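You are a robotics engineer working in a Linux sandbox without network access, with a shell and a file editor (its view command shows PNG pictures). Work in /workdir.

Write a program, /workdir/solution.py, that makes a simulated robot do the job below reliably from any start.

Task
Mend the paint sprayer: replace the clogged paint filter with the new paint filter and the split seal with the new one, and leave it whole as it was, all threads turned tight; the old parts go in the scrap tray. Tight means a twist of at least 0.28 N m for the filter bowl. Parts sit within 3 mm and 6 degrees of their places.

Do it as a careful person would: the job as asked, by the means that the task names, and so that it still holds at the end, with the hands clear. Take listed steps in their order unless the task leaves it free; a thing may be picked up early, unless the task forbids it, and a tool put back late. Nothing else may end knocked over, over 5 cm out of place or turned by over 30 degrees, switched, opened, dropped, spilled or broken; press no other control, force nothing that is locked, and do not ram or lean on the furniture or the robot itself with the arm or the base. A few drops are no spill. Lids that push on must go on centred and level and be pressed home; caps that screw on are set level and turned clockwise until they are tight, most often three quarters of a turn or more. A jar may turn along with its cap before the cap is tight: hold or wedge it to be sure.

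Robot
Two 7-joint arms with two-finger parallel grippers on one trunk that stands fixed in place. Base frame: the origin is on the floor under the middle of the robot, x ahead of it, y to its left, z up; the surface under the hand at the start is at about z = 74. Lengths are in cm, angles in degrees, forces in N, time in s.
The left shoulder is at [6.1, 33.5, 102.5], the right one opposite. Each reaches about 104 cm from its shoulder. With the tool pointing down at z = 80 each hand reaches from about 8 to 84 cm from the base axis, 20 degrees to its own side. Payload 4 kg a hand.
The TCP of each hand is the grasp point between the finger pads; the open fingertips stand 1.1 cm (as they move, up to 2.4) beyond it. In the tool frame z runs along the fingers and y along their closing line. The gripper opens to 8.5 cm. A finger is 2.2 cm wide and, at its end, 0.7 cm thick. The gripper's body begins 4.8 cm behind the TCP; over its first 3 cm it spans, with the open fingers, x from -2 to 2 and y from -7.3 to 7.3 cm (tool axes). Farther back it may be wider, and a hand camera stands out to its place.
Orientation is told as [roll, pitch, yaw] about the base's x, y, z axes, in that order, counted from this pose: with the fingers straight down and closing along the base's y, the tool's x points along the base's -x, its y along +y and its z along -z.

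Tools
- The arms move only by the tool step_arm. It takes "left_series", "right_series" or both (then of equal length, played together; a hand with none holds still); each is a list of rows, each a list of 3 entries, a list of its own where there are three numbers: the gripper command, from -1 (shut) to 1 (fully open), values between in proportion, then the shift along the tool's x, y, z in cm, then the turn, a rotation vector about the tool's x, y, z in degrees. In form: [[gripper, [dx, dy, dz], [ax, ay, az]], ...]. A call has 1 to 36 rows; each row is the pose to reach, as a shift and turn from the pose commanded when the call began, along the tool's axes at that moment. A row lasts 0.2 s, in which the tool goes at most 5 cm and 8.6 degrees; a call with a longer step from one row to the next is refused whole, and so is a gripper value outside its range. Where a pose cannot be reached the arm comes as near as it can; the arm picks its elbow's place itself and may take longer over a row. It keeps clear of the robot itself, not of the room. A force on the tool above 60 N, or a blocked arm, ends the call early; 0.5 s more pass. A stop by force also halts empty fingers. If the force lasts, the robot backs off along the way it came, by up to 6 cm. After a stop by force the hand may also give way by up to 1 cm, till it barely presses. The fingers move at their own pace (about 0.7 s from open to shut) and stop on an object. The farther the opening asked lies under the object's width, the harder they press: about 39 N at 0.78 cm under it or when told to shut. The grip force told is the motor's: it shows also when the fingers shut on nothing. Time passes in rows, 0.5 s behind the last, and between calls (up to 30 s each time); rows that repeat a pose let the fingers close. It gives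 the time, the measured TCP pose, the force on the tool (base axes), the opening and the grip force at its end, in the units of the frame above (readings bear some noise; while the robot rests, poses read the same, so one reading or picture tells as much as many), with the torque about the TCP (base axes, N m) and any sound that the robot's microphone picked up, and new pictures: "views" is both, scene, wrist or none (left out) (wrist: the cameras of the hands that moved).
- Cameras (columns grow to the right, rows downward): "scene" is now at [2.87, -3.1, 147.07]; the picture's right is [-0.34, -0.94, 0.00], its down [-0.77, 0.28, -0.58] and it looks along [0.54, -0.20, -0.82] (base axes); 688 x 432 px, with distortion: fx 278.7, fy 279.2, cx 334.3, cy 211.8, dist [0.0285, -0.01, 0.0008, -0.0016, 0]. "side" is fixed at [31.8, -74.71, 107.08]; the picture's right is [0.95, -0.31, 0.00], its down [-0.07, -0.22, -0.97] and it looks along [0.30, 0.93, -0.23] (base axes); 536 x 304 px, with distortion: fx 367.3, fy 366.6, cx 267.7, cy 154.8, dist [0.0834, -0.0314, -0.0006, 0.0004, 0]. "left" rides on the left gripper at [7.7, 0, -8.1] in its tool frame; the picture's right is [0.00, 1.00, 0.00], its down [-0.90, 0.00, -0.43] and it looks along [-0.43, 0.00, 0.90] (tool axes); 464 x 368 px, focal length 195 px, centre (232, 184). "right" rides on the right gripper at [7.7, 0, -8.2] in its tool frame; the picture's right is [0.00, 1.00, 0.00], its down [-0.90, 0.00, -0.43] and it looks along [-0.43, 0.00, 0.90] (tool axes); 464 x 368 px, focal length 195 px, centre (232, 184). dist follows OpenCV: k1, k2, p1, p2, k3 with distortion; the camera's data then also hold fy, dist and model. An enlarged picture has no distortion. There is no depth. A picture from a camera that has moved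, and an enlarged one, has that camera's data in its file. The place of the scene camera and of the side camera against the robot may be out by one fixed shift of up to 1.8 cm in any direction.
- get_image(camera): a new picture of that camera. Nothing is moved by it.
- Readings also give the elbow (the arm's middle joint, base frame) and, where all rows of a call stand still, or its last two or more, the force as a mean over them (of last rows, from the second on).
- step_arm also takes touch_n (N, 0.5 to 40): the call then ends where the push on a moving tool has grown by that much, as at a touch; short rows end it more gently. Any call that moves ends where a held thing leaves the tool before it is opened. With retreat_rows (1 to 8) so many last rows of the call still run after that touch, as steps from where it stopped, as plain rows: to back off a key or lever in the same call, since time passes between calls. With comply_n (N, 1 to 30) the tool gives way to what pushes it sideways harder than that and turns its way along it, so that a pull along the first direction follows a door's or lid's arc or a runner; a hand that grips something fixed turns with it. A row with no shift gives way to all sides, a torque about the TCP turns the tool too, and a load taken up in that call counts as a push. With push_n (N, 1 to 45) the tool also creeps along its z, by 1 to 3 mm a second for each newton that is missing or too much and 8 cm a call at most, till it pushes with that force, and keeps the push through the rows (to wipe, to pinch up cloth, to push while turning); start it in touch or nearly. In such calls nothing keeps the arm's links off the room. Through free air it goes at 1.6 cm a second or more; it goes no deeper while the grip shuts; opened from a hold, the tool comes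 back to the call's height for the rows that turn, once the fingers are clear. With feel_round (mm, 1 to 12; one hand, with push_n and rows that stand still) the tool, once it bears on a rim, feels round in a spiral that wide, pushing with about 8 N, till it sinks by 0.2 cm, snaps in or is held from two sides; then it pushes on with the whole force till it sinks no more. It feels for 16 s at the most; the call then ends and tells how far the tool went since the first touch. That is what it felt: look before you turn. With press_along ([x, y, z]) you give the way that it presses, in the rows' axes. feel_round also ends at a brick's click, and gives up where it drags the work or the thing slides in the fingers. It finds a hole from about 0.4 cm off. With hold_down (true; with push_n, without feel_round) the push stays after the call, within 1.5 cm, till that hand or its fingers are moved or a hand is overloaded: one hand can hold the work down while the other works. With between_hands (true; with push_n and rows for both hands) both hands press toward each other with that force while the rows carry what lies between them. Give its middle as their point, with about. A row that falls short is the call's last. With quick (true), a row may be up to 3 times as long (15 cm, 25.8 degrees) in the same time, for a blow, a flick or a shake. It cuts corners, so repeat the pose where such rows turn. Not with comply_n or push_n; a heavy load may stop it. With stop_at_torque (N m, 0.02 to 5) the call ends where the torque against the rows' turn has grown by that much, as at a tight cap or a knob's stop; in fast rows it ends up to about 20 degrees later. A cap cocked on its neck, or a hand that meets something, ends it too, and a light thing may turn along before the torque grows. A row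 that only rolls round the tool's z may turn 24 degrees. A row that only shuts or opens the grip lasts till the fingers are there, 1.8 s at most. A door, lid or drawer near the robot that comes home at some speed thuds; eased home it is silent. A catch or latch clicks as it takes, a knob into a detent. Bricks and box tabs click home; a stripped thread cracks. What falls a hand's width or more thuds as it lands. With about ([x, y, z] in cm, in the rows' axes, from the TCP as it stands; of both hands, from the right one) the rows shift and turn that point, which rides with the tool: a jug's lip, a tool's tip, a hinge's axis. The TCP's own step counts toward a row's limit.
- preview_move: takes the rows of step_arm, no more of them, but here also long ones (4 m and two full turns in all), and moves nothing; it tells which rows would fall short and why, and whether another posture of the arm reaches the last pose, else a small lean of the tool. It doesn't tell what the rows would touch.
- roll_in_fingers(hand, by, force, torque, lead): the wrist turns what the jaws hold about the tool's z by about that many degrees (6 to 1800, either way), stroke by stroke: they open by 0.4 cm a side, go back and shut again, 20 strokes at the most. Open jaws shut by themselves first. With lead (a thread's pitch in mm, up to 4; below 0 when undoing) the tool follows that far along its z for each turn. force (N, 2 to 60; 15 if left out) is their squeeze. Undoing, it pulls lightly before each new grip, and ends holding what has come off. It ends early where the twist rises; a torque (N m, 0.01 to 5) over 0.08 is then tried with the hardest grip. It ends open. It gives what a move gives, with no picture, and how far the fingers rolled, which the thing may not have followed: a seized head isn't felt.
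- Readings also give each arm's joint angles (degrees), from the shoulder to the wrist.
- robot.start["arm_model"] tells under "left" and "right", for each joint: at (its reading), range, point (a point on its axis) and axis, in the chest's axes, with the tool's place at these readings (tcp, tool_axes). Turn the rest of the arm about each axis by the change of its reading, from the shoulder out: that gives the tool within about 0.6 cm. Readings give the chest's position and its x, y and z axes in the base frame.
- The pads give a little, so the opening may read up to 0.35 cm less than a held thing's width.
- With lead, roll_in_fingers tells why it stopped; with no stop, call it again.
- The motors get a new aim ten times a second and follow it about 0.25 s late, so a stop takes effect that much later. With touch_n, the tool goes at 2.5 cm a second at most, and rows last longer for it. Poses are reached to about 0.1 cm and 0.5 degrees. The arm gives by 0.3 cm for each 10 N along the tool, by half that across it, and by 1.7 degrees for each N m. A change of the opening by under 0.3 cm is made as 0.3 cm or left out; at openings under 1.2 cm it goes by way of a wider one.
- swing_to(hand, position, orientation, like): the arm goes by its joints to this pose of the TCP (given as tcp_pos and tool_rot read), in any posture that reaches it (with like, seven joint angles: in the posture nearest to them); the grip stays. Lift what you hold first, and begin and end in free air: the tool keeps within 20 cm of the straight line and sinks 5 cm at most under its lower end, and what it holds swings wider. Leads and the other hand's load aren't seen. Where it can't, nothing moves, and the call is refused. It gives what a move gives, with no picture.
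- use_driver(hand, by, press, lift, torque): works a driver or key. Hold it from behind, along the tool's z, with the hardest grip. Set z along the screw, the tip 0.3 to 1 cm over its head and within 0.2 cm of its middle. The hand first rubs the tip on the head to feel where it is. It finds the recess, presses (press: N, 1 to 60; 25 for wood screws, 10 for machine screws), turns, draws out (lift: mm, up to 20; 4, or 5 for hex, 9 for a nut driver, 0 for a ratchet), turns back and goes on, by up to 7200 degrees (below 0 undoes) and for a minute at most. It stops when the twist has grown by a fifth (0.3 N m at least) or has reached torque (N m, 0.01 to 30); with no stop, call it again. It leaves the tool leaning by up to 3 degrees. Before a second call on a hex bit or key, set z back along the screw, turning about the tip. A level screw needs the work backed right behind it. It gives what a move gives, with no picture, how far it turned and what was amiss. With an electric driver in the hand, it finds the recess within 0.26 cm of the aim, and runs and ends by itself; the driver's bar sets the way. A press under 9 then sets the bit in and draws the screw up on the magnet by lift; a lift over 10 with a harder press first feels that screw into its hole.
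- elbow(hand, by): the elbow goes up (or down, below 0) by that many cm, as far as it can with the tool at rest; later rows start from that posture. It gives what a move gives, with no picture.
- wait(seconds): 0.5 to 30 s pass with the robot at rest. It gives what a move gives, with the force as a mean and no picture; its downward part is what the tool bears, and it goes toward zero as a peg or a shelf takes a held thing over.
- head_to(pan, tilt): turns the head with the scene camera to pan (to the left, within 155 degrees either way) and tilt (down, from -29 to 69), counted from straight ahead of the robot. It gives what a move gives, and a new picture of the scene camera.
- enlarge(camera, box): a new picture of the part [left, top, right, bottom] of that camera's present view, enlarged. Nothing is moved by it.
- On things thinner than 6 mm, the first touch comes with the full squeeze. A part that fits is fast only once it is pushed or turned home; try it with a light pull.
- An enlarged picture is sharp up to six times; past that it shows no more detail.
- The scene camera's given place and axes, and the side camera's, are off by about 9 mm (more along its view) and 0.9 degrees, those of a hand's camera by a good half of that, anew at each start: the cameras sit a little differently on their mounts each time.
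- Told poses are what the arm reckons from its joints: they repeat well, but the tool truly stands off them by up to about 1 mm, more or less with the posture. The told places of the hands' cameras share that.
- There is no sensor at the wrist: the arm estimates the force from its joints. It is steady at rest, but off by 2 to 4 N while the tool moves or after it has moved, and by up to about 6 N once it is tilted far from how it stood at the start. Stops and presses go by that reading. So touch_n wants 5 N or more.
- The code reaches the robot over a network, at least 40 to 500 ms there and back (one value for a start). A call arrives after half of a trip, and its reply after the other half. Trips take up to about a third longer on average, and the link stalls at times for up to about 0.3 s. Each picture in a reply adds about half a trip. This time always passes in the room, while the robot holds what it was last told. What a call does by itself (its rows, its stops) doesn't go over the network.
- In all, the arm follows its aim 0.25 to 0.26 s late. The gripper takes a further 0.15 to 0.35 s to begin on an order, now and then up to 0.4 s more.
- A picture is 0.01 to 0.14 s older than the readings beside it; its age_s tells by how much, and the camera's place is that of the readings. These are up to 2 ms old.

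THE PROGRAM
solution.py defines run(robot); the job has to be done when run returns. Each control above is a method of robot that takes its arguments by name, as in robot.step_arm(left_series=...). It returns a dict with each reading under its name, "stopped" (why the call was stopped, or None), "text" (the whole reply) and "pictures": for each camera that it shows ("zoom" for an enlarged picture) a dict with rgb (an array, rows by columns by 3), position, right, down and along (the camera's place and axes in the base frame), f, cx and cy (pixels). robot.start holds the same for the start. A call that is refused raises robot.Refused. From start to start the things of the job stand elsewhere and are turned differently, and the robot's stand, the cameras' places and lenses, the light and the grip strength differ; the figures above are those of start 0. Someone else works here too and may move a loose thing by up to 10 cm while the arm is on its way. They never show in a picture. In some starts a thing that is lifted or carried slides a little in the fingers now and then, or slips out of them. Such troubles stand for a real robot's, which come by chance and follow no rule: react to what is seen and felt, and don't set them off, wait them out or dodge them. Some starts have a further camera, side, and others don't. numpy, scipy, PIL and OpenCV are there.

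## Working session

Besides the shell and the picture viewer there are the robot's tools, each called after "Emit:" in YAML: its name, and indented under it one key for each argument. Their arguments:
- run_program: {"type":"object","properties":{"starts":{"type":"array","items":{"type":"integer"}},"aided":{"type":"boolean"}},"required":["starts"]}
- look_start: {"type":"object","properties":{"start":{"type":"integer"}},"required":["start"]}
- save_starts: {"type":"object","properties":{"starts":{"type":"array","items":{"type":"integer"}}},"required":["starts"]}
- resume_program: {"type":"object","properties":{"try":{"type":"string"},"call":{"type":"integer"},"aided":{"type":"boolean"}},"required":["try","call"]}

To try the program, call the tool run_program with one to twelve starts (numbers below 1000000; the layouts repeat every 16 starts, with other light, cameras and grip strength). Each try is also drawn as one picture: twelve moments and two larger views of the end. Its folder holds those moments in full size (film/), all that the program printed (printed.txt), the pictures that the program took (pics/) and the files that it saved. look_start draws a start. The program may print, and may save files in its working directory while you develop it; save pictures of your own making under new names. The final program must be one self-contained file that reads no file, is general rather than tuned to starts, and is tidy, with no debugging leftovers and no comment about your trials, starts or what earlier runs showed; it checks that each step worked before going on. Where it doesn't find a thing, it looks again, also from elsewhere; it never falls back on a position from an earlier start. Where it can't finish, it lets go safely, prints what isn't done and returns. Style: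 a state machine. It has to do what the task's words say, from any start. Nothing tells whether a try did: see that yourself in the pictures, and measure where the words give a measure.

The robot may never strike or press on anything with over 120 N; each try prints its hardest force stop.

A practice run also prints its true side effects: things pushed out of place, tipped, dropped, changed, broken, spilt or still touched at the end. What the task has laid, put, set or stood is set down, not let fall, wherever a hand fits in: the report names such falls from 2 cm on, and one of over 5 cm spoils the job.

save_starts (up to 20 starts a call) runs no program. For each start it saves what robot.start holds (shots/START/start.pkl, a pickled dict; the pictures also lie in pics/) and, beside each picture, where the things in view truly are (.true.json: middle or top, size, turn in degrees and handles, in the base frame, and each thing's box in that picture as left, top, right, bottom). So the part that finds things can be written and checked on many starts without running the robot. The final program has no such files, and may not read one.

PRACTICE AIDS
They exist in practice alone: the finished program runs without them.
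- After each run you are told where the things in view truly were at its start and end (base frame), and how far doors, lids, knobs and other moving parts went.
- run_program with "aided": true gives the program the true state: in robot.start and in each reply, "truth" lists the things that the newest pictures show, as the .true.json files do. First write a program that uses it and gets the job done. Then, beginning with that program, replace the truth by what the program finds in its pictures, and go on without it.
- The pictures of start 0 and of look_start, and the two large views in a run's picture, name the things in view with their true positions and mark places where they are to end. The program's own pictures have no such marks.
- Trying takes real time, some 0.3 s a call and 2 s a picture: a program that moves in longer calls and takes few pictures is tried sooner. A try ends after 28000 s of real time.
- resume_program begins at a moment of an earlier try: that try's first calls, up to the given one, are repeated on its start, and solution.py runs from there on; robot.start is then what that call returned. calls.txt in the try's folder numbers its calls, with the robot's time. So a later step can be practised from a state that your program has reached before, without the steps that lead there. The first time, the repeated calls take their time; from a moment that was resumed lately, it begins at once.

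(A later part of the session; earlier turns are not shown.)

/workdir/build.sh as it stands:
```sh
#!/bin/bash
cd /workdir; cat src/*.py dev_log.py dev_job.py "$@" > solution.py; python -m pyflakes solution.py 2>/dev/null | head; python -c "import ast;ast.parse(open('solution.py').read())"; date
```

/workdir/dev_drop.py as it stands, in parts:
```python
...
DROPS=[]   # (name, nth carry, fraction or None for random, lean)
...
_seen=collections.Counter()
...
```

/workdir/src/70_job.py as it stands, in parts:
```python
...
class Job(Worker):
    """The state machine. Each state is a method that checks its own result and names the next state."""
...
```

```bash
cd /workdir; for s in 0 1 2 3 4 5 6 7 8 10 12 13; do d=runs/048_start$s; echo $s $(grep -h 'HOVER bowl' $d/log.txt | head -1 | cut -c20-150); done; for s in 3 5; do echo == $s; awk '/STATE put_on_bowl/{f=1} f' runs/048_start$s/log.txt | cut -c1-220; done; echo == 4; tail -12 runs/048_start4/log.txt | cut -c1-220
```

```text
0 HOVER bowl [69.41 5.08 79.4 ] [0. 0. 1.] lean [0. 0.] hd -90 posture [ 3. 81.7 -117.5 10.1] risk 0.0 open 4.91
1 HOVER bowl [68.23 7.41 79.4 ] [0. 0. 1.] lean [0. 0.] hd -105 posture [ 4.8 76.8 -102. 10.3] risk 0.0 open 4.99
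2 HOVER bowl [68.1 35.19 79.4 ] [0. 0. 1.] lean [0. 0.] hd -90 posture [ 10.1 66.5 -94.9 10.9] risk 5.4 open 4.99
3 HOVER bowl [68.12 1.1 79.4 ] [0. 0. 1.] lean [0. 0.] hd -120 posture [ 2.4 83.6 -90.6 10.1] risk 0.0 open 4.93
4 HOVER bowl [67.09 7.35 79.4 ] [0. 0. 1.] lean [0. 0.] hd -105 posture [ 6.1 73.8 -103.1 10.4] risk 0.3 open 4.88
5 HOVER bowl [64.81 25.21 79.4 ] [0. 0. 1.] lean [0. 0.] hd -90 posture [ 12.9 62.2 -105.5 11.3] risk 5.4 open 4.93
6 HOVER bowl [69.41 2.62 79.4 ] [0. 0. 1.] lean [0. 0.] hd -90 posture [ 2.2 84.3 -118.9 10.1] risk 0.0 open 4.92
7 HOVER bowl [68.27 27.4 79.4 ] [0. 0. 1.] lean [0. 0.] hd -105 posture [ 9.8 66.9 -87. 10.9] risk 0.0 open 4.91
8 HOVER bowl [68.33 6.38 79.4 ] [0. 0. 1.] lean [0. 0.] hd -120 posture [ 4.4 77.7 -87.6 10.3] risk 0.0 open 4.92
10 HOVER bowl [68.26 6.18 79.4 ] [0. 0. 1.] lean [0. 0.] hd -120 posture [ 4.4 77.9 -87.8 10.3] risk 0.0 open 4.92
12 HOVER bowl [69.4 25.15 79.4 ] [0. 0. 1.] lean [0. 0.] hd -90 posture [ 8.3 69.5 -103.3 10.7] risk 5.4 open 4.93
13 HOVER bowl [69.59 35.25 79.4 ] [0. 0. 1.] lean [0. 0.] hd -90 posture [ 8.9 68.4 -94.4 10.8] risk 5.4 open 4.93
== 3
[183  463.4  18.0] STATE put_on_bowl
[183  463.4  18.0] GRIP bowl left slant 0 centre [0.   0.   4.83] at [68.1   1.06 84.23] lean [0. 0.] hd 60 posture [ 2.4 83.6 89.4 10.1] risk 0.0 part [68.1   1.06 79.4 ] truth ([68.1, 1.1, 79.4], 0)
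[187  474.8  18.2] see bowl [68.09  1.05 79.41] [ 0. -0.  1.] 0.76 1 truth ([68.1, 1.1, 79.4], 0)
[200  493.8  18.3] step_arm {'views': 'none'} -> ['stopped in row 5 (left hand): the held thing left the tool; the commanded pose is now the measured one']
[200  493.8  18.3] PRINT put_on_bowl: the left hand was stopped: stopped in row 5 (left hand): the held thing left the tool; the commanded pose is now the measured one
[200  493.8  18.3] STATE recover
[204  501.7  18.3] STATE decide
[204  501.7  18.3] STATE find_part
[206  505.9  19.8] see bowl [67.79  1.42 79.38] [ 0. -0.  1.] 0.91 1 truth ([67.8, 1.5, 79.4], 0)
[208  509.7  22.1] see bowl [67.79  1.41 79.36] [-0.  0.  1.] 0.82 2 truth ([67.8, 1.5, 79.4], 0)
[208  509.7  22.1] STATE decide
[208  509.7  22.1] STATE look_over
[211  518.7  22.9] see old filter [ 63.03 -25.48  75.99] [-0.86  0.51 -0.02] 1.0 3 truth ([63.1, -25.3, 75.6], 90)
[211  518.7  23.0] see old seal [ 59.51 -28.12  74.68] [0.02 0.01 1.  ] 0.89 1 truth ([59.6, -27.9, 74.6], 0)
[211  518.7  23.0] STATE decide
[211  518.7  23.0] STATE find_part
[213  522.3  23.4] see new filter [58.93 -0.16 84.46] [-0.   -0.01  1.  ] 1.0 1 truth ([59.0, 0.0, 84.4], 0)
[215  524.9  24.6] see new filter [58.84 -0.2  84.66] [ 0.01 -0.01  1.  ] 0.88 4 truth ([59.0, 0.0, 84.4], 0)
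[215  524.9  24.6] STATE decide
[215  524.9  24.6] STATE put_on_bowl
[215  524.9  24.7] GRIP bowl left slant 0 centre [0.   0.   4.83] at [67.77  1.41 84.23] lean [0. 0.] hd 60 posture [ 2.8 82.1 89.2 10.1] risk 0.0 part [67.77  1.41 79.4 ] truth ([67.8, 1.5, 79.4], 0)
[219  536.3  24.8] see bowl [67.78  1.42 79.41] [ 0. -0.  1.] 0.77 1 truth ([67.8, 1.5, 79.4], 0)
[227  551.2  24.9] HOVER bowl [58.97 -0.09 85.4 ] [0. 0. 1.] lean [0. 0.] hd 30 posture [  8.1  75.3 112.   10.1] risk 0.0 open 4.93
[229  552.6  26.0] see bowl [60.74  0.85 94.77] [ 0.01 -0.    1.  ] 0.82 1 truth ([60.8, 0.9, 94.8], 0)
[229  552.6  26.1] sight bowl [-0.01  0.    4.88] [-0. -0. -1.] neck [58.93 -0.09 74.  ] 1.0
[236  568.3  26.1] LOWER gap -0.0 F [-1.9 -1.4 -1.8] open 4.93
[236  568.3  26.1] fit gap bowl -0.0 foot [58.93 -0.09 74.  ] nudge 0 0
[237  631.5  26.1] roll_in_fingers {'hand': 'left', 'by': 1800, 'force': 30, 'lead': 2, 'torque': 0.5} -> ['fingers rolled: 780.0', 'strokes: 5']
[238  702.4  26.1] roll_in_fingers {'hand': 'left', 'by': 1800, 'force': 30, 'lead': 2, 'torque': 0.5} -> ['fingers rolled: 655.0', 'strokes: 6', 'stopped: the twist at the wrist rose to the torque asked for']
[239  715.1  26.1] roll_in_fingers {'hand': 'left', 'by': 1800, 'force': 30, 'lead': 2, 'torque': 0.5} -> ['fingers rolled: 0.0', 'strokes: 2', 'stopped: the twist at the wrist rose to the torque asked for']
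[242  718.7  27.0] see bowl [58.96 -0.07 84.59] [ 0. -0.  1.] 0.75 1 truth ([59.0, 0.0, 84.6], 0)
[242  718.7  27.0] STATE decide
[242  718.7  27.0] STATE inspect
[245  726.9  27.8] see old filter [ 63.05 -25.51  75.89] [-0.86  0.51 -0.02] 0.99 3 truth ([63.1, -25.3, 75.6], 90)
[245  726.9  27.9] see old seal [ 59.51 -28.13  74.7 ] [0.01 0.02 1.  ] 0.89 1 truth ([59.6, -27.9, 74.6], 0)
[246  730.7  27.9] PRINT The sprayer is mended.
== 5
[193  507.1  19.8] STATE put_on_bowl
[193  507.1  19.8] GRIP bowl left slant 0 centre [0.   0.   4.83] at [64.89 25.19 84.23] lean [0. 0.] hd 60 posture [ 12.8  62.3 104.5  11.3] risk 0.1 part [64.89 25.19 79.4 ] truth ([64.7, 25.1, 79.4], 0)
[197  518.1  20.0] see bowl [64.81 25.11 79.36] [-0. -0.  1.] 0.78 1 truth ([64.7, 25.1, 79.4], 0)
[206  533.6  20.0] step_arm {'views': 'none'} -> ['stopped in row 3 (left hand): the held thing left the tool; the commanded pose is now the measured one']
[206  533.6  20.0] PRINT put_on_bowl: the left hand was stopped: stopped in row 3 (left hand): the held thing left the tool; the commanded pose is now the measured one
[206  533.6  20.0] STATE recover
[210  542.0  20.0] STATE decide
[210  542.0  20.0] STATE find_part
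[212  545.3  21.4] see bowl [64.96 25.04 79.39] [-0. -0.  1.] 0.92 1 truth ([64.8, 25.0, 79.4], 0)
[214  549.2  23.9] see bowl [64.93 24.99 79.4 ] [-0.   -0.01  1.  ] 0.76 3 truth ([64.8, 25.0, 79.4], 0)
[214  549.2  23.9] STATE decide
[214  549.2  23.9] STATE look_over
[216  554.8  24.5] see old filter [ 54.93 -13.69  76.27] [-0.99  0.14 -0.03] 1.0 2 truth ([54.7, -13.7, 75.6], 90)
[216  554.8  24.6] see old seal [53.7  -8.85 74.89] [-0.  0.  1.] 0.87 1 truth ([53.5, -8.8, 74.6], 0)
[216  554.8  24.6] STATE decide
[216  554.8  24.6] STATE find_part
[218  558.0  25.0] see new filter [59.13 -0.01 84.36] [-0.01 -0.    1.  ] 1.0 1 truth ([59.0, 0.0, 84.4], 0)
[220  561.0  26.0] see new filter [59.2   0.07 84.55] [-0.   -0.01  1.  ] 0.86 4 truth ([59.0, 0.0, 84.4], 0)
[220  561.0  26.0] STATE decide
[220  561.0  26.0] STATE put_on_bowl
[220  561.0  26.1] GRIP bowl left slant 0 centre [0.   0.   4.83] at [64.93 25.   84.23] lean [0. 0.] hd 90 posture [12.7 62.4 74.3 11.3] risk 0.1 part [64.93 25.   79.4 ] truth ([64.8, 25.0, 79.4], 0)
[223  566.9  26.2] see bowl [64.88 25.04 79.34] [-0. -0.  1.] 0.75 1 truth ([64.8, 25.0, 79.4], 0)
[233  586.3  26.3] HOVER bowl [59.21  0.01 85.4 ] [0. 0. 1.] lean [0. 0.] hd 75 posture [ 8.  75.5 67.3 10.1] risk 0.0 open 4.97
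[235  587.8  27.3] see bowl [59.8   1.91 94.99] [-0.01  0.01  1.  ] 0.82 1 truth ([59.7, 1.9, 95.0], 1)
[235  587.8  27.4] sight bowl [0.06 0.03 4.77] [-0.    0.01 -1.  ] neck [59.08 -0.11 74.  ] 0.98
[242  603.9  27.4] LOWER gap -0.02 F [ 0.3  1.  -1.6] open 4.97
[242  603.9  27.4] fit gap bowl -0.02 foot [59.08 -0.11 74.  ] nudge 0 0
[243  669.2  27.4] roll_in_fingers {'hand': 'left', 'by': 1800, 'force': 30, 'lead': 2, 'torque': 0.5} -> ['fingers rolled: 820.0', 'strokes: 6']
[244  740.0  27.5] roll_in_fingers {'hand': 'left', 'by': 1800, 'force': 30, 'lead': 2, 'torque': 0.5} -> ['fingers rolled: 636.0', 'strokes: 6', 'stopped: the twist at the wrist rose to the torque asked for']
[245  752.9  27.5] roll_in_fingers {'hand': 'left', 'by': 1800, 'force': 30, 'lead': 2, 'torque': 0.5} -> ['fingers rolled: 0.0', 'strokes: 2', 'stopped: the twist at the wrist rose to the torque asked for']
[248  756.8  28.4] see bowl [59.12 -0.02 84.54] [ 0. -0.  1.] 0.82 1 truth ([59.0, 0.0, 84.6], 0)
[248  756.8  28.4] STATE decide
[248  756.8  28.4] STATE inspect
[250  760.3  29.1] see old filter [ 54.91 -13.67  76.18] [-0.99  0.14 -0.04] 1.0 3 truth ([54.7, -13.7, 75.6], 90)
[250  760.3  29.2] see old seal [53.67 -8.86 74.95] [-0.  0.  1.] 0.85 1 truth ([53.5, -8.8, 74.6], 0)
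[251  765.9  29.3] PRINT The sprayer is mended.
== 4
[194  505.8  20.4] LOWER gap 0.02 F [-0.8  2.1 -0.6] open 4.96
[194  505.8  20.4] fit gap bowl 0.02 foot [59.02  4.87 74.  ] nudge 0 0
[195  570.9  20.5] roll_in_fingers {'hand': 'left', 'by': 1800, 'force': 30, 'lead': 2, 'torque': 0.5} -> ['fingers rolled: 810.0', 'strokes: 6']
[196  643.0  20.5] roll_in_fingers {'hand': 'left', 'by': 1800, 'force': 30, 'lead': 2, 'torque': 0.5} -> ['fingers rolled: 630.0', 'strokes: 6', 'stopped: the twist at the wrist rose to the torque asked for']
[197  657.1  20.5] roll_in_fingers {'hand': 'left', 'by': 1800, 'force': 30, 'lead': 2, 'torque': 0.5} -> ['fingers rolled: 16.0', 'strokes: 2', 'stopped: the twist at the wrist rose to the torque asked for']
[198  670.7  20.5] roll_in_fingers {'hand': 'left', 'by': 1800, 'force': 30, 'lead': 2, 'torque': 0.5} -> ['fingers rolled: 0.0', 'strokes: 2', 'stopped: the twist at the wrist rose to the torque asked for']
[201  674.4  21.5] see bowl [59.04  5.05 84.63] [0. 0. 1.] 0.83 1 truth ([67.1, 7.4, 79.4], 0)
[201  674.4  21.5] STATE decide
[201  674.4  21.5] STATE inspect
[203  678.0  22.4] see old filter [ 53.14 -18.61  75.99] [-0.13  0.99 -0.02] 1.0 4 truth ([53.1, -18.6, 75.6], 90)
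[203  678.0  22.5] see old seal [ 48.98 -17.57  74.82] [0.02 0.03 1.  ] 0.92 1 truth ([49.0, -17.6, 74.6], 0)
[204  684.0  22.5] PRINT The sprayer is mended.
```

View /workdir/runs/048_start4/film.png

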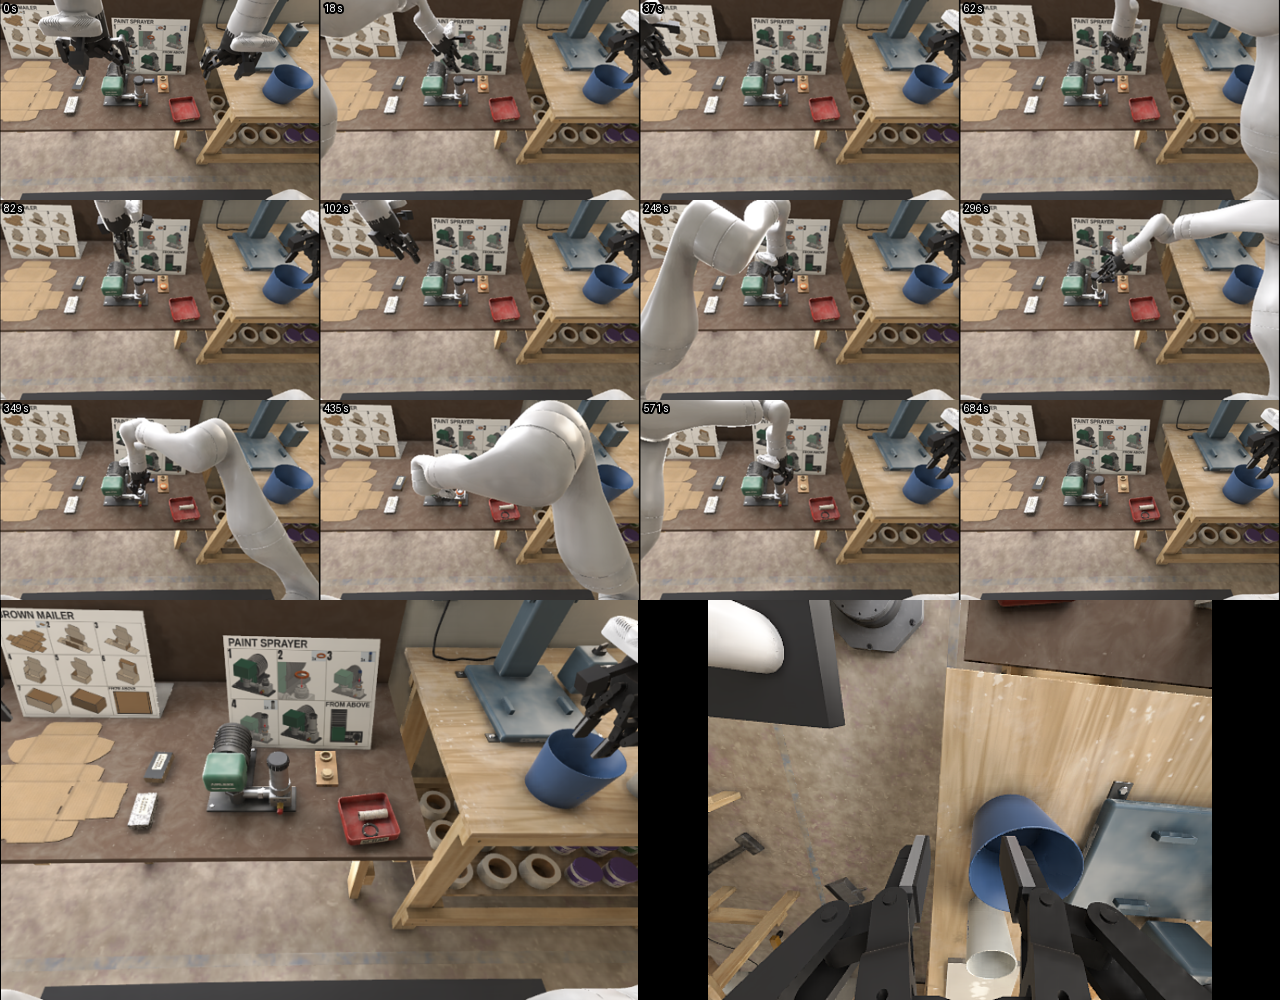

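```bash
cd /workdir && cp -r src src_bak_048 && cat /tmp/x.py; for s in 0 1 2 3 4 5 6 7 8 10 12 13; do d=runs/048_start$s; echo == $s; grep -h -E 'PRINT|POSTURE|UNWIND|after feel|still fast' $d/log.txt | grep -v mended | cut -c1-200;  grep -h -E 'GRIP|HOVER' $d/log.txt | awk '{for(i=1;i<=NF;i++) if($i=="risk") printf "%s ", $(i+1)}'; echo; done
```

```text
_run=run
def run(robot):
    for n in ('old filter','old seal','new seal','new filter'): DROPS.append((n,1,None,0))
    _run(robot)
== 0
[170  481.8  18.1] after feel_round -0.02 [ 0.01 -0.12 -0.02] [ 1.6 -2.   1.5]
0.0 0.0 0.0 11.6 2.2 2.7 1.4 2.2 0.0 0.0 0.0 0.0 
== 1
0.0 0.0 0.0 11.7 2.2 2.7 1.3 2.2 0.2 0.0 0.0 0.0 
== 2
0.0 5.4 0.0 11.7 2.1 5.4 5.4 1.3 2.2 0.1 0.0 0.2 0.0 
== 3
[ 90  311.4  11.4] POSTURE right [ 59.97 -23.2   81.57] [64.2, 55.1, 51.0, 115.0, 31.7, 2.9, 80.4] [ 32.  49. -33.  96.]
[180  459.8  17.7] after feel_round 0.32 [-0.26  0.19  0.32] [ 1.7 -2.2 -0.4]
[200  493.8  18.3] PRINT put_on_bowl: the left hand was stopped: stopped in row 5 (left hand): the held thing left the tool; the commanded pose is now the measured one
0.0 0.0 0.0 11.6 2.2 2.5 1.3 2.2 0.3 0.0 0.0 0.0 0.0 
== 4
0.0 0.3 0.0 11.6 2.2 3.1 1.3 2.3 34.0 0.0 0.3 0.0 
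== 5
[206  533.6  20.0] PRINT put_on_bowl: the left hand was stopped: stopped in row 3 (left hand): the held thing left the tool; the commanded pose is now the measured one
0.0 5.4 0.0 12.5 12.5 2.2 2.9 1.3 2.2 0.1 0.0 0.1 0.1 0.0 
== 6
[149  407.2  17.6] after feel_round -0.05 [ 0.1  -0.04 -0.05] [1.7 3.9 4.3]
0.0 0.0 0.0 11.9 2.2 2.7 1.3 2.2 0.1 0.0 0.0 0.0 
== 7
[ 26   59.8   1.9] POSTURE right [54.95 11.05 95.62] [65.7, 37.2, 35.1, 83.4, -24.5, 38.7, 4.3] [18. 39. 35. 28.]
0.0 0.0 0.0 11.6 2.2 2.5 1.3 2.2 4.0 0.0 0.0 0.0 
== 8
[186  447.6  17.7] after feel_round 0.05 [-0.17 -0.06  0.05] [-0.7  0.  -1.4]
0.0 0.0 0.0 13.3 2.2 2.7 1.3 2.2 0.8 0.0 0.0 0.0 
== 10
[178  473.0  17.8] after feel_round 0.07 [ 0.25 -0.04  0.07] [-2.5  2.   8.7]
0.0 0.0 0.0 11.7 2.2 2.6 1.3 2.2 0.6 0.0 0.0 0.0 
== 12
0.0 5.4 0.0 11.6 2.2 2.7 1.5 2.2 0.0 0.0 0.1 0.0 
== 13
[ 31   56.9   2.3] POSTURE right [59.95 -1.09 95.67] [68.9, 48.3, 53.2, 71.8, -14.0, 59.7, -56.5] [13. 68. 92. 41.]
[185  469.2  17.1] after feel_round -0.04 [ 0.12  0.01 -0.04] [ 0.1 -1.1  1.5]
0.0 5.4 0.0 11.7 2.2 2.7 1.8 2.1 0.0 0.0 0.1 0.0 
```

```bash
cd /workdir && cat > /tmp/x.py <<'E'
_run=run
_pob=Job.put_on_bowl
_once=[]
def put_on_bowl(self):
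    if not _once: _once.append(1); DROPS.append(('bowl',_seen['bowl']+1,None,0))
    return _pob(self)
Job.put_on_bowl=put_on_bowl
def run(robot):
    for n in ('bowl','old filter','old seal','new seal','new filter'): DROPS.append((n,1,None,0))
    _run(robot)
E
cp /tmp/x.py x_all.py; ./build.sh dev_drop.py /tmp/x.py
```

```text
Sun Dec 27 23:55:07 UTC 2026
```

Emit:
run_program:
  starts: [0,1,2,3,4,6,7,8,9,11]
  aided: true

```text
start 0: the program ran to its end; ended at 921 s after 337 calls; force stops 0; side effects: none; picture: runs/049_start0/film.png
truly, at the start (base frame, cm): new seal middle [66.5, -7.5, 76.6], turned 180.0 degrees; new paint filter middle [60.7, -2.3, 77.6], turned 95.0 degrees; filter bowl middle [59.0, 5.0, 84.6], turned -90.0 degrees; scrap tray top [50.8, -17.5, 74.4], turned -93.0 degrees; scrap tray middle [50.8, -17.5, 75.5], turned -93.0 degrees; tub of joint compound middle [52.0, -57.0, 93.5], turned -76.0 degrees
truly, at the end (base frame, cm): new seal middle [65.7, -7.5, 76.6], turned -174.0 degrees; new paint filter middle [57.4, -0.4, 77.6], turned 119.0 degrees; filter bowl middle [61.5, -1.7, 76.6], turned 127.0 degrees; clogged paint filter middle [59.0, 5.0, 84.4], turned -90.0 degrees; split seal middle [59.0, 5.0, 81.0], turned -90.0 degrees; scrap tray top [50.8, -17.5, 74.4], turned -93.0 degrees; tub of joint compound middle [52.0, -57.0, 93.5], turned -76.0 degrees; cup of water middle [51.0, -77.0, 93.5], turned -86.0 degrees; countertop sample middle [55.0, 39.5, 74.9], turned 3.0 degrees; brown mailer right front ear middle [49.8, 57.7, 74.1], turned to -0.0 degrees (shut 90.0, open 0.0); brown mailer right inner wall middle [59.0, 49.8, 74.1], turned to 0.0 degrees (shut 90.0, open 0.0);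 brown mailer right wall top middle [59.0, 53.3, 74.1], turned to 0.0 degrees (shut 90.0, open 0.0); brown mailer right outer wall middle [59.0, 56.9, 74.1], turned to 0.0 degrees (shut 90.0, open 0.0); brown mailer front wall middle [49.7, 70.0, 74.1], turned to 0.0 degrees (shut 90.0, open 0.0)
truly, parts that move: brown mailer right front ear turns from 90 (shut) to 0 (open) degrees: -0 at the start, -0 to -0 on the way, -0 at the end; brown mailer right inner wall turns from 90 (shut) to 0 (open) degrees: 0 at the start, 0 to 0 on the way, 0 at the end; brown mailer right wall top turns from 90 (shut) to 0 (open) degrees: 0 at the start, 0 to 0 on the way, 0 at the end; brown mailer right outer wall turns from 90 (shut) to 0 (open) degrees: 0 at the start, 0 to 0 on the way, 0 at the end; brown mailer front wall turns from 90 (shut) to 0 (open) degrees: 0 at the start, 0 to 0 on the way, 0 at the end; brown mailer right back ear turns from 90 (shut) to 0 (open) degrees: 0 at the start, 0 to 0 on the way, 0 at the end
take_off_bowl: dev drop
bring_out: no hand fits round the bowl
bring_out: no hand fits round the bowl
bring_out: no hand fits round the bowl
bring_out: no hand fits round the bowl
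bring_out: no hand fits round the bowl
bring_out: no hand fits round the bowl
bring_out: no hand fits round the bowl
bring_out: no hand fits round the bowl
bring_out: no hand fits round the bowl
bring_out: no hand fits round the bowl
bring_out: no hand fits round the bowl
bring_out: no hand fits round the bowl
Not done: the clogged filter is not in the tray; the split seal is not in the tray; the new seal is not fitted; the new filter is not fitted; the bowl is not on; the bowl is not tight.

start 1: the program ran to its end; ended at 983 s after 381 calls; force stops 0; side effects: none; picture: runs/049_start1/film.png
truly, at the start (base frame, cm): new seal middle [66.5, -7.5, 76.6], turned 180.0 degrees; new paint filter middle [65.7, 1.5, 77.6], turned -12.0 degrees; filter bowl middle [59.0, 5.0, 84.6], turned -90.0 degrees; scrap tray top [51.6, -6.8, 74.4], turned -175.0 degrees; scrap tray middle [51.6, -6.8, 75.5], turned -175.0 degrees; countertop sample middle [55.0, 39.5, 74.9], turned 3.0 degrees
truly, at the end (base frame, cm): new seal middle [60.9, -1.5, 74.2], turned 40.0 degrees; new paint filter middle [64.4, 1.4, 77.6], turned -34.0 degrees; filter bowl middle [68.3, 7.5, 79.4], turned -129.0 degrees; clogged paint filter middle [56.1, -8.3, 75.6], turned -175.0 degrees; split seal middle [49.6, -3.0, 74.6], turned 161.0 degrees; scrap tray top [51.6, -6.9, 74.4], turned -174.0 degrees; tub of joint compound middle [52.0, -57.0, 93.5], turned -76.0 degrees; cup of water middle [51.0, -77.0, 93.5], turned -86.0 degrees; countertop sample middle [55.0, 39.5, 74.9], turned 3.0 degrees; brown mailer right front ear middle [49.8, 57.7, 74.1], turned to -0.0 degrees (shut 90.0, open 0.0); compound mixer paddle middle [75.7, -62.0, 126.9],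 turned to -0.0 degrees (shut 0.0, open 360.0); brown mailer right inner wall middle [59.0, 49.8, 74.1], turned to 0.0 degrees (shut 90.0, open 0.0); brown mailer right wall top middle [59.0, 53.3, 74.1], turned to 0.0 degrees (shut 90.0, open 0.0); brown mailer right outer wall middle [59.0, 56.9, 74.1], turned to 0.0 degrees (shut 90.0, open 0.0); brown mailer front wall middle [49.7, 70.0, 74.1], turned to 0.0 degrees (shut 90.0, open 0.0)
truly, parts that move: compound mixer paddle turns from 0 (shut) to 360 (open) degrees: -0 at the start, -0 to -0 on the way, -0 at the end; brown mailer right front ear turns from 90 (shut) to 0 (open) degrees: -0 at the start, -0 to -0 on the way, -0 at the end; brown mailer right inner wall turns from 90 (shut) to 0 (open) degrees: 0 at the start, 0 to 0 on the way, 0 at the end; brown mailer right wall top turns from 90 (shut) to 0 (open) degrees: 0 at the start, 0 to 0 on the way, 0 at the end; brown mailer right outer wall turns from 90 (shut) to 0 (open) degrees: 0 at the start, 0 to 0 on the way, 0 at the end; brown mailer front wall turns from 90 (shut) to 0 (open) degrees: 0 at the start, 0 to 0 on the way, 0 at the end; brown mailer right back ear turns from 90 (shut) to 0 (open) degrees: 0 at the start, 0 to 0 on the way, 0 at the end; brown mailer right lid wing turns from 90 (shut) to 0 (open) degrees: 0 at the start, 0 to 0 on the way, 0 at the end
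take_off_bowl: dev drop
scrap_filter: dev drop
scrap_seal: dev drop
fit_seal: dev drop
fit_seal: no hand fits round the new seal
bring_out: no hand fits round the new seal
fit_seal: no hand fits round the new seal
bring_out: no hand fits round the new seal
fit_seal: no hand fits round the new seal
bring_out: no hand fits round the new seal
fit_seal: no hand fits round the new seal
bring_out: no hand fits round the new seal
Not done: the new seal is not fitted; the new filter is not fitted; the bowl is not on; the bowl is not tight.

start 2: the program ran to its end; ended at 874 s after 374 calls; force stops 0; side effects: sprayer filter on the floor; picture: runs/049_start2/film.png
truly, at the start (base frame, cm): new seal middle [66.5, -2.5, 76.6], turned 180.0 degrees; new paint filter middle [75.7, -11.0, 77.6], turned -57.0 degrees; filter bowl middle [59.0, 10.0, 84.6], turned -90.0 degrees; scrap tray top [71.1, 11.4, 74.4], turned 90.0 degrees
truly, at the end (base frame, cm): new seal middle [58.9, 10.0, 81.0], turned 160.0 degrees; new paint filter middle [49.2, 12.3, 1.2], turned 109.0 degrees; filter bowl middle [73.8, -20.8, 79.4], turned 24.0 degrees; clogged paint filter middle [73.4, 13.3, 75.6], turned -18.0 degrees; split seal middle [62.8, 10.1, 76.0], turned -58.0 degrees; scrap tray top [71.1, 11.4, 74.4], turned 90.0 degrees; tub of joint compound middle [52.0, -52.0, 93.5], turned -76.0 degrees; cup of water middle [51.0, -72.0, 93.5], turned -86.0 degrees; countertop sample middle [54.9, 44.7, 74.9], turned 4.0 degrees; compound mixer paddle middle [75.7, -57.0, 126.9], turned to -0.0 degrees (shut 0.0, open 360.0); brown mailer right front ear middle [49.8, 62.7, 74.1], turned to -0.0 degrees (shut 90.0, open 0.0); brown mailer right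 inner wall middle [59.0, 54.8, 74.1], turned to 0.0 degrees (shut 90.0, open 0.0); brown mailer right wall top middle [59.0, 58.3, 74.1], turned to 0.0 degrees (shut 90.0, open 0.0); brown mailer right outer wall middle [59.0, 61.9, 74.1], turned to 0.0 degrees (shut 90.0, open 0.0); door sample middle [70.0, 44.5, 74.9], turned -4.0 degrees
truly, parts that move: compound mixer paddle turns from 0 (shut) to 360 (open) degrees: -0 at the start, -0 to -0 on the way, -0 at the end; brown mailer right front ear turns from 90 (shut) to 0 (open) degrees: -0 at the start, -0 to -0 on the way, -0 at the end; brown mailer right inner wall turns from 90 (shut) to 0 (open) degrees: 0 at the start, 0 to 0 on the way, 0 at the end; brown mailer right wall top turns from 90 (shut) to 0 (open) degrees: 0 at the start, 0 to 0 on the way, 0 at the end; brown mailer right outer wall turns from 90 (shut) to 0 (open) degrees: 0 at the start, 0 to 0 on the way, 0 at the end; brown mailer right back ear turns from 90 (shut) to 0 (open) degrees: 0 at the start, 0 to 0 on the way, 0 at the end; brown mailer right lid wing turns from 90 (shut) to 0 (open) degrees: 0 at the start, 0 to 0 on the way, 0 at the end
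take_off_bowl: dev drop
scrap_filter: dev drop
scrap_seal: dev drop
The old seal does not show anywhere.
fit_seal: dev drop
fit_filter: dev drop
The new filter does not show anywhere.
Not done: the split seal is not in the tray; the new filter is not fitted; the bowl is not on; the bowl is not tight.

start 3: the program ran to its end; ended at 810 s after 337 calls; force stops 0; side effects: none; picture: runs/049_start3/film.png
truly, at the start (base frame, cm): new seal middle [66.5, -12.5, 76.6], turned 180.0 degrees; new paint filter middle [75.6, -0.6, 77.6], turned 28.0 degrees; filter bowl middle [59.0, 0.0, 84.6], turned -90.0 degrees; scrap tray top [61.3, -25.3, 74.4], turned -122.0 degrees; scrap tray middle [61.3, -25.3, 75.5], turned -122.0 degrees; countertop sample middle [55.0, 34.5, 74.9], turned 3.0 degrees
truly, at the end (base frame, cm): new seal middle [66.5, -12.5, 76.6], turned 180.0 degrees; new paint filter middle [75.7, -1.2, 77.6], turned 28.0 degrees; filter bowl middle [74.5, 2.1, 76.6], turned -83.0 degrees; clogged paint filter middle [59.0, 0.0, 84.4], turned -90.0 degrees; split seal middle [59.0, -0.1, 81.0], turned -90.0 degrees; scrap tray top [61.3, -25.3, 74.4], turned -122.0 degrees; tub of joint compound middle [52.0, -62.0, 93.5], turned -76.0 degrees; brown mailer right front ear middle [49.8, 52.7, 74.1], turned to -0.0 degrees (shut 90.0, open 0.0); countertop sample middle [55.0, 34.5, 74.9], turned 3.0 degrees; brown mailer right inner wall middle [59.0, 44.8, 74.1], turned to 0.0 degrees (shut 90.0, open 0.0); brown mailer right wall top middle [59.0, 48.3, 74.1], turned to 0.0 degrees (shut 90.0, open 0.0); brown mailer right outer wall middle [59.0, 51.9, 74.1], turned to 0.0 degrees (shut 90.0, open 0.0); cup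 of water middle [51.0, -82.0, 93.5], turned -86.0 degrees; brown mailer front wall middle [49.7, 65.0, 74.1], turned to 0.0 degrees (shut 90.0, open 0.0); brown mailer middle [59.0, 65.0, 74.1], turned -90.0 degrees
truly, parts that move: brown mailer right front ear turns from 90 (shut) to 0 (open) degrees: -0 at the start, -0 to -0 on the way, -0 at the end; brown mailer right inner wall turns from 90 (shut) to 0 (open) degrees: 0 at the start, 0 to 0 on the way, 0 at the end; brown mailer right wall top turns from 90 (shut) to 0 (open) degrees: 0 at the start, 0 to 0 on the way, 0 at the end; brown mailer right outer wall turns from 90 (shut) to 0 (open) degrees: 0 at the start, 0 to 0 on the way, 0 at the end; brown mailer front wall turns from 90 (shut) to 0 (open) degrees: 0 at the start, 0 to 0 on the way, 0 at the end; brown mailer right back ear turns from 90 (shut) to 0 (open) degrees: 0 at the start, 0 to 0 on the way, 0 at the end
take_off_bowl: dev drop
bring_out: no hand fits round the bowl
bring_out: no hand fits round the bowl
bring_out: no hand fits round the bowl
bring_out: no hand fits round the bowl
bring_out: no hand fits round the bowl
bring_out: no hand fits round the bowl
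bring_out: no hand fits round the bowl
bring_out: no hand fits round the bowl
bring_out: no hand fits round the bowl
bring_out: no hand fits round the bowl
bring_out: no hand fits round the bowl
bring_out: no hand fits round the bowl
Not done: the clogged filter is not in the tray; the split seal is not in the tray; the new seal is not fitted; the new filter is not fitted; the bowl is not on; the bowl is not tight.

start 4: the program ran to its end; ended at 1084 s after 463 calls; force stops 0; side effects: sprayer bowl on the floor; picture: runs/049_start4/film.png
truly, at the start (base frame, cm): new seal middle [66.5, -7.5, 76.6], turned 180.0 degrees; new paint filter middle [72.0, 1.2, 75.2], turned 1.0 degrees; filter bowl middle [59.0, 5.0, 84.6], turned -90.0 degrees; scrap tray top [52.1, -17.2, 74.4], turned -82.0 degrees; scrap tray middle [52.1, -17.2, 75.5], turned -82.0 degrees; tub of joint compound middle [52.0, -57.0, 93.5], turned -76.0 degrees
truly, at the end (base frame, cm): new seal middle [59.0, 5.0, 81.0], turned -180.0 degrees; new paint filter middle [59.0, 5.0, 84.4], turned -121.0 degrees; filter bowl middle [23.0, 18.5, 2.6], turned 16.0 degrees; clogged paint filter middle [54.1, -18.4, 75.6], turned -172.0 degrees; split seal middle [48.9, -17.6, 74.6], turned 132.0 degrees; scrap tray top [52.1, -17.2, 74.4], turned -82.0 degrees; tub of joint compound middle [52.0, -57.0, 93.5], turned -76.0 degrees; cup of water middle [51.0, -77.0, 93.5], turned -86.0 degrees; countertop sample middle [55.0, 39.5, 74.9], turned 3.0 degrees; brown mailer right front ear middle [49.8, 57.7, 74.1], turned to -0.0 degrees (shut 90.0, open 0.0); brown mailer right inner wall middle [59.0, 49.8, 74.1], turned to 0.0 degrees (shut 90.0, open 0.0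); brown mailer right wall top middle [59.0, 53.3, 74.1], turned to 0.0 degrees (shut 90.0, open 0.0); brown mailer right outer wall middle [59.0, 56.9, 74.1], turned to 0.0 degrees (shut 90.0, open 0.0); brown mailer front wall middle [49.7, 70.0, 74.1], turned to 0.0 degrees (shut 90.0, open 0.0)
truly, parts that move: brown mailer right front ear turns from 90 (shut) to 0 (open) degrees: -0 at the start, -0 to -0 on the way, -0 at the end; brown mailer right inner wall turns from 90 (shut) to 0 (open) degrees: 0 at the start, 0 to 0 on the way, 0 at the end; brown mailer right wall top turns from 90 (shut) to 0 (open) degrees: 0 at the start, 0 to 0 on the way, 0 at the end; brown mailer right outer wall turns from 90 (shut) to 0 (open) degrees: 0 at the start, 0 to 0 on the way, 0 at the end; brown mailer front wall turns from 90 (shut) to 0 (open) degrees: 0 at the start, 0 to 0 on the way, 0 at the end; brown mailer right back ear turns from 90 (shut) to 0 (open) degrees: 0 at the start, 0 to 0 on the way, 0 at the end; brown mailer right lid wing turns from 90 (shut) to 0 (open) degrees: 0 at the start, 0 to 0 on the way, 0 at the end
take_off_bowl: dev drop
scrap_filter: dev drop
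scrap_seal: dev drop
fit_seal: dev drop
fit_filter: no hand fits round the new filter
bring_out: dev drop
fit_filter: no hand fits round the new filter
put_on_bowl: dev drop
The bowl does not show anywhere.
Not done: the bowl is not on; the bowl is not tight.

start 6: the program ran to its end; ended at 783 s after 331 calls; force stops 0; side effects: none; picture: runs/049_start6/film.png
truly, at the start (base frame, cm): new seal middle [66.5, -7.5, 76.6], turned 180.0 degrees; new paint filter middle [80.3, -13.0, 77.6], turned -85.0 degrees; filter bowl middle [59.0, 5.0, 84.6], turned -90.0 degrees; scrap tray top [52.3, -10.0, 74.4], turned -84.0 degrees; scrap tray middle [52.3, -10.0, 75.5], turned -84.0 degrees; tub of joint compound middle [52.0, -57.0, 93.5], turned -76.0 degrees
truly, at the end (base frame, cm): new seal middle [66.5, -7.5, 76.6], turned 180.0 degrees; new paint filter middle [80.3, -13.0, 77.6], turned -85.0 degrees; filter bowl middle [69.3, 5.6, 76.6], turned -98.0 degrees; clogged paint filter middle [59.0, 5.0, 84.4], turned -90.0 degrees; split seal middle [59.0, 5.0, 81.0], turned -90.0 degrees; scrap tray top [52.3, -10.0, 74.4], turned -84.0 degrees; tub of joint compound middle [52.0, -57.0, 93.5], turned -76.0 degrees; cup of water middle [51.0, -77.0, 93.5], turned -86.0 degrees; countertop sample middle [55.0, 39.5, 74.9], turned 3.0 degrees; brown mailer right front ear middle [49.8, 57.7, 74.1], turned to -0.0 degrees (shut 90.0, open 0.0); brown mailer right inner wall middle [59.0, 49.8, 74.1], turned to 0.0 degrees (shut 90.0, open 0.0); brown mailer right wall top middle [59.0, 53.3, 74.1], turned to 0.0 degrees (shut 90.0, open 0.0); brown mailer right outer wall middle [59.0, 56.9, 74.1], turned to 0.0 degrees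 (shut 90.0, open 0.0); brown mailer front wall middle [49.7, 70.0, 74.1], turned to 0.0 degrees (shut 90.0, open 0.0)
truly, parts that move: brown mailer right front ear turns from 90 (shut) to 0 (open) degrees: -0 at the start, -0 to -0 on the way, -0 at the end; brown mailer right inner wall turns from 90 (shut) to 0 (open) degrees: 0 at the start, 0 to 0 on the way, 0 at the end; brown mailer right wall top turns from 90 (shut) to 0 (open) degrees: 0 at the start, 0 to 0 on the way, 0 at the end; brown mailer right outer wall turns from 90 (shut) to 0 (open) degrees: 0 at the start, 0 to 0 on the way, 0 at the end; brown mailer front wall turns from 90 (shut) to 0 (open) degrees: 0 at the start, 0 to 0 on the way, 0 at the end; brown mailer right back ear turns from 90 (shut) to 0 (open) degrees: 0 at the start, 0 to 0 on the way, 0 at the end
take_off_bowl: dev drop
bring_out: no hand fits round the bowl
bring_out: no hand fits round the bowl
bring_out: no hand fits round the bowl
bring_out: no hand fits round the bowl
bring_out: no hand fits round the bowl
bring_out: no hand fits round the bowl
bring_out: no hand fits round the bowl
bring_out: no hand fits round the bowl
bring_out: no hand fits round the bowl
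bring_out: no hand fits round the bowl
bring_out: no hand fits round the bowl
bring_out: no hand fits round the bowl
Not done: the clogged filter is not in the tray; the split seal is not in the tray; the new seal is not fitted; the new filter is not fitted; the bowl is not on; the bowl is not tight.

start 7: the program ran to its end; ended at 1325 s after 522 calls; force stops 0; side effects: sprayer old filter on the floor; picture: runs/049_start7/film.png
truly, at the start (base frame, cm): new seal middle [66.5, 12.5, 76.6], turned 180.0 degrees; new paint filter middle [56.6, 32.3, 78.4], turned -32.0 degrees; filter bowl middle [59.0, 25.0, 84.6], turned -90.0 degrees; scrap tray top [53.7, 9.0, 74.4], turned -122.0 degrees; scrap tray middle [53.7, 9.0, 75.5], turned -122.0 degrees; tub of joint compound middle [52.0, -37.0, 93.5], turned -76.0 degrees; countertop sample middle [55.0, 59.5, 74.9], turned 3.0 degrees
truly, at the end (base frame, cm): 
truly, parts that move: brown mailer right inner wall turns from 90 (shut) to 0 (open) degrees: 0 at the start, 0 to 0 on the way, 0 at the end; brown mailer right wall top turns from 90 (shut) to 0 (open) degrees: 0 at the start, 0 to 0 on the way, 0 at the end; brown mailer right outer wall turns from 90 (shut) to 0 (open) degrees: 0 at the start, 0 to 0 on the way, 0 at the end; brown mailer right front ear turns from 90 (shut) to 0 (open) degrees: -0 at the start, -0 to -0 on the way, -0 at the end; brown mailer right back ear turns from 90 (shut) to 0 (open) degrees: 0 at the start, 0 to 0 on the way, 0 at the end
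take_off_bowl: dev drop
The old filter does not show anywhere.
scrap_seal: the old seal is not where it was
scrap_seal: dev drop
scrap_seal: no hand fits round the old seal
bring_out: no hand fits round the old seal
fit_seal: dev drop
fit_filter: dev drop
fit_filter: no hand fits round the new filter
put_on_bowl: dev drop
Not done: the clogged filter is not in the tray.

start 8: the program ran to its end; ended at 404 s after 136 calls; force stops 0; side effects: none; picture: runs/049_start8/film.png
truly, at the start (base frame, cm): new seal middle [66.5, -7.5, 76.6], turned 180.0 degrees; new paint filter middle [75.9, -10.2, 78.8], turned -151.0 degrees; filter bowl middle [59.0, 5.0, 84.6], turned -90.0 degrees; scrap tray top [53.9, -11.3, 74.4], turned -109.0 degrees; scrap tray middle [53.9, -11.3, 75.5], turned -109.0 degrees; tub of joint compound middle [52.0, -57.0, 93.5], turned -76.0 degrees
truly, at the end (base frame, cm): new seal middle [66.5, -7.5, 76.6], turned 180.0 degrees; new paint filter middle [75.9, -10.2, 78.8], turned -151.0 degrees; filter bowl middle [88.1, 10.7, 79.3], turned -76.0 degrees; clogged paint filter middle [59.0, 5.0, 84.4], turned -90.0 degrees; split seal middle [59.0, 4.9, 81.0], turned -90.0 degrees; scrap tray top [53.9, -11.3, 74.4], turned -109.0 degrees; tub of joint compound middle [52.0, -57.0, 93.5], turned -76.0 degrees; cup of water middle [51.0, -77.0, 93.5], turned -86.0 degrees; countertop sample middle [55.0, 39.5, 74.9], turned 3.0 degrees; brown mailer right front ear middle [49.8, 57.7, 74.1], turned to -0.0 degrees (shut 90.0, open 0.0); compound mixer paddle middle [75.7, -62.0, 126.9], turned to -0.0 degrees (shut 0.0, open 360.0); brown mailer right inner wall middle [59.0, 49.8, 74.1], turned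 to 0.0 degrees (shut 90.0, open 0.0); brown mailer right wall top middle [59.0, 53.3, 74.1], turned to 0.0 degrees (shut 90.0, open 0.0); brown mailer right outer wall middle [59.0, 56.9, 74.1], turned to 0.0 degrees (shut 90.0, open 0.0); brown mailer front wall middle [49.7, 70.0, 74.1], turned to 0.0 degrees (shut 90.0, open 0.0)
truly, parts that move: compound mixer paddle turns from 0 (shut) to 360 (open) degrees: -0 at the start, -0 to -0 on the way, -0 at the end; brown mailer right front ear turns from 90 (shut) to 0 (open) degrees: -0 at the start, -0 to -0 on the way, -0 at the end; brown mailer right inner wall turns from 90 (shut) to 0 (open) degrees: 0 at the start, 0 to 0 on the way, 0 at the end; brown mailer right wall top turns from 90 (shut) to 0 (open) degrees: 0 at the start, 0 to 0 on the way, 0 at the end; brown mailer right outer wall turns from 90 (shut) to 0 (open) degrees: 0 at the start, 0 to 0 on the way, 0 at the end; brown mailer front wall turns from 90 (shut) to 0 (open) degrees: 0 at the start, 0 to 0 on the way, 0 at the end; brown mailer right back ear turns from 90 (shut) to 0 (open) degrees: 0 at the start, 0 to 0 on the way, 0 at the end; brown mailer right lid wing turns from 90 (shut) to 0 (open) degrees: 0 at the start, 0 to 0 on the way, 0 at the end
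take_off_bowl: dev drop
The bowl does not show anywhere.
Not done: the clogged filter is not in the tray; the split seal is not in the tray; the new seal is not fitted; the new filter is not fitted; the bowl is not on; the bowl is not tight.

start 9: the program ran to its end; ended at 382 s after 118 calls; force stops 0; side effects: none; picture: runs/049_start9/film.png
truly, at the start (base frame, cm): new seal middle [66.5, -7.5, 76.6], turned 180.0 degrees; new paint filter middle [77.9, -10.7, 77.6], turned 134.0 degrees; filter bowl middle [59.0, 5.0, 84.6], turned -90.0 degrees; scrap tray top [50.5, -16.2, 74.4], turned -90.0 degrees; scrap tray middle [50.5, -16.2, 75.5], turned -90.0 degrees; tub of joint compound middle [52.0, -57.0, 93.5], turned -76.0 degrees
truly, at the end (base frame, cm): new seal middle [66.5, -7.5, 76.6], turned 180.0 degrees; new paint filter middle [77.9, -10.7, 77.6], turned 134.0 degrees; filter bowl middle [61.9, 15.9, 91.9], turned -39.0 degrees; clogged paint filter middle [59.0, 5.0, 84.4], turned -90.0 degrees; split seal middle [59.0, 5.0, 81.0], turned -90.0 degrees; scrap tray top [50.5, -16.2, 74.4], turned -90.0 degrees; tub of joint compound middle [52.0, -57.0, 93.5], turned -76.0 degrees; cup of water middle [51.0, -77.0, 93.5], turned -86.0 degrees; countertop sample middle [55.0, 39.5, 74.9], turned 3.0 degrees; brown mailer right front ear middle [49.8, 57.7, 74.1], turned to -0.0 degrees (shut 90.0, open 0.0); compound mixer paddle middle [75.7, -62.0, 126.9], turned to -0.0 degrees (shut 0.0, open 360.0); brown mailer right inner wall middle [59.0, 49.8, 74.1], turned to 0.0 degrees (shut 90.0, open 0.0); brown mailer right wall top middle [59.0, 53.3, 74.1], turned to 0.0 degrees (shut 90.0, open 0.0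); brown mailer right outer wall middle [59.0, 56.9, 74.1], turned to 0.0 degrees (shut 90.0, open 0.0); brown mailer front wall middle [49.7, 70.0, 74.1], turned to 0.0 degrees (shut 90.0, open 0.0)
truly, parts that move: compound mixer paddle turns from 0 (shut) to 360 (open) degrees: -0 at the start, -0 to -0 on the way, -0 at the end; brown mailer right front ear turns from 90 (shut) to 0 (open) degrees: -0 at the start, -0 to -0 on the way, -0 at the end; brown mailer right inner wall turns from 90 (shut) to 0 (open) degrees: 0 at the start, 0 to 0 on the way, 0 at the end; brown mailer right wall top turns from 90 (shut) to 0 (open) degrees: 0 at the start, 0 to 0 on the way, 0 at the end; brown mailer right outer wall turns from 90 (shut) to 0 (open) degrees: 0 at the start, 0 to 0 on the way, 0 at the end; brown mailer front wall turns from 90 (shut) to 0 (open) degrees: 0 at the start, 0 to 0 on the way, 0 at the end; brown mailer right back ear turns from 90 (shut) to 0 (open) degrees: 0 at the start, 0 to 0 on the way, 0 at the end; brown mailer right lid wing turns from 90 (shut) to 0 (open) degrees: 0 at the start, 0 to 0 on the way, 0 at the end
take_off_bowl: dev drop
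The bowl does not show anywhere.
Not done: the clogged filter is not in the tray; the split seal is not in the tray; the new seal is not fitted; the new filter is not fitted; the bowl is not on; the bowl is not tight.

start 11: the program ran to its end; ended at 407 s after 135 calls; force stops 0; side effects: none; picture: runs/049_start11/film.png
truly, at the start (base frame, cm): new seal middle [66.5, -2.5, 76.6], turned 180.0 degrees; new paint filter middle [70.9, 2.5, 77.6], turned -135.0 degrees; filter bowl middle [59.0, 10.0, 84.6], turned -90.0 degrees; scrap tray top [54.3, -2.3, 74.4], turned -112.0 degrees; scrap tray middle [54.3, -2.3, 75.5], turned -112.0 degrees; tub of joint compound middle [52.0, -52.0, 93.5], turned -76.0 degrees
truly, at the end (base frame, cm): new seal middle [66.5, -2.5, 76.6], turned 180.0 degrees; new paint filter middle [70.9, 2.5, 77.6], turned -135.0 degrees; filter bowl middle [62.7, 15.2, 78.9], turned -111.0 degrees; clogged paint filter middle [59.0, 10.0, 84.4], turned -90.0 degrees; split seal middle [59.0, 9.9, 81.0], turned -90.0 degrees; scrap tray top [54.3, -2.3, 74.4], turned -112.0 degrees; tub of joint compound middle [52.0, -52.0, 93.5], turned -76.0 degrees; cup of water middle [51.0, -72.0, 93.5], turned -86.0 degrees; compound mixer paddle middle [75.7, -57.0, 126.9], turned to -0.0 degrees (shut 0.0, open 360.0); countertop sample middle [55.0, 44.5, 74.9], turned 3.0 degrees; brown mailer right front ear middle [49.8, 62.7, 74.1], turned to -0.0 degrees (shut 90.0, open 0.0); brown mailer right inner wall middle [59.0, 54.8, 74.1], turned to 0.0 degrees (shut 90.0, open 0.0); brown mailer right wall top middle [59.0, 58.3, 74.1], turned to 0.0 degrees (shut 90.0, open 0.0); brown mailer right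 outer wall middle [59.0, 61.9, 74.1], turned to 0.0 degrees (shut 90.0, open 0.0)
truly, parts that move: compound mixer paddle turns from 0 (shut) to 360 (open) degrees: -0 at the start, -0 to -0 on the way, -0 at the end; brown mailer right front ear turns from 90 (shut) to 0 (open) degrees: -0 at the start, -0 to -0 on the way, -0 at the end; brown mailer right inner wall turns from 90 (shut) to 0 (open) degrees: 0 at the start, 0 to 0 on the way, 0 at the end; brown mailer right wall top turns from 90 (shut) to 0 (open) degrees: 0 at the start, 0 to 0 on the way, 0 at the end; brown mailer right outer wall turns from 90 (shut) to 0 (open) degrees: 0 at the start, 0 to 0 on the way, 0 at the end; brown mailer right back ear turns from 90 (shut) to 0 (open) degrees: 0 at the start, 0 to 0 on the way, 0 at the end
take_off_bowl: dev drop
The bowl does not show anywhere.
Not done: the clogged filter is not in the tray; the split seal is not in the tray; the new seal is not fitted; the new filter is not fitted; the bowl is not on; the bowl is not tight.
```

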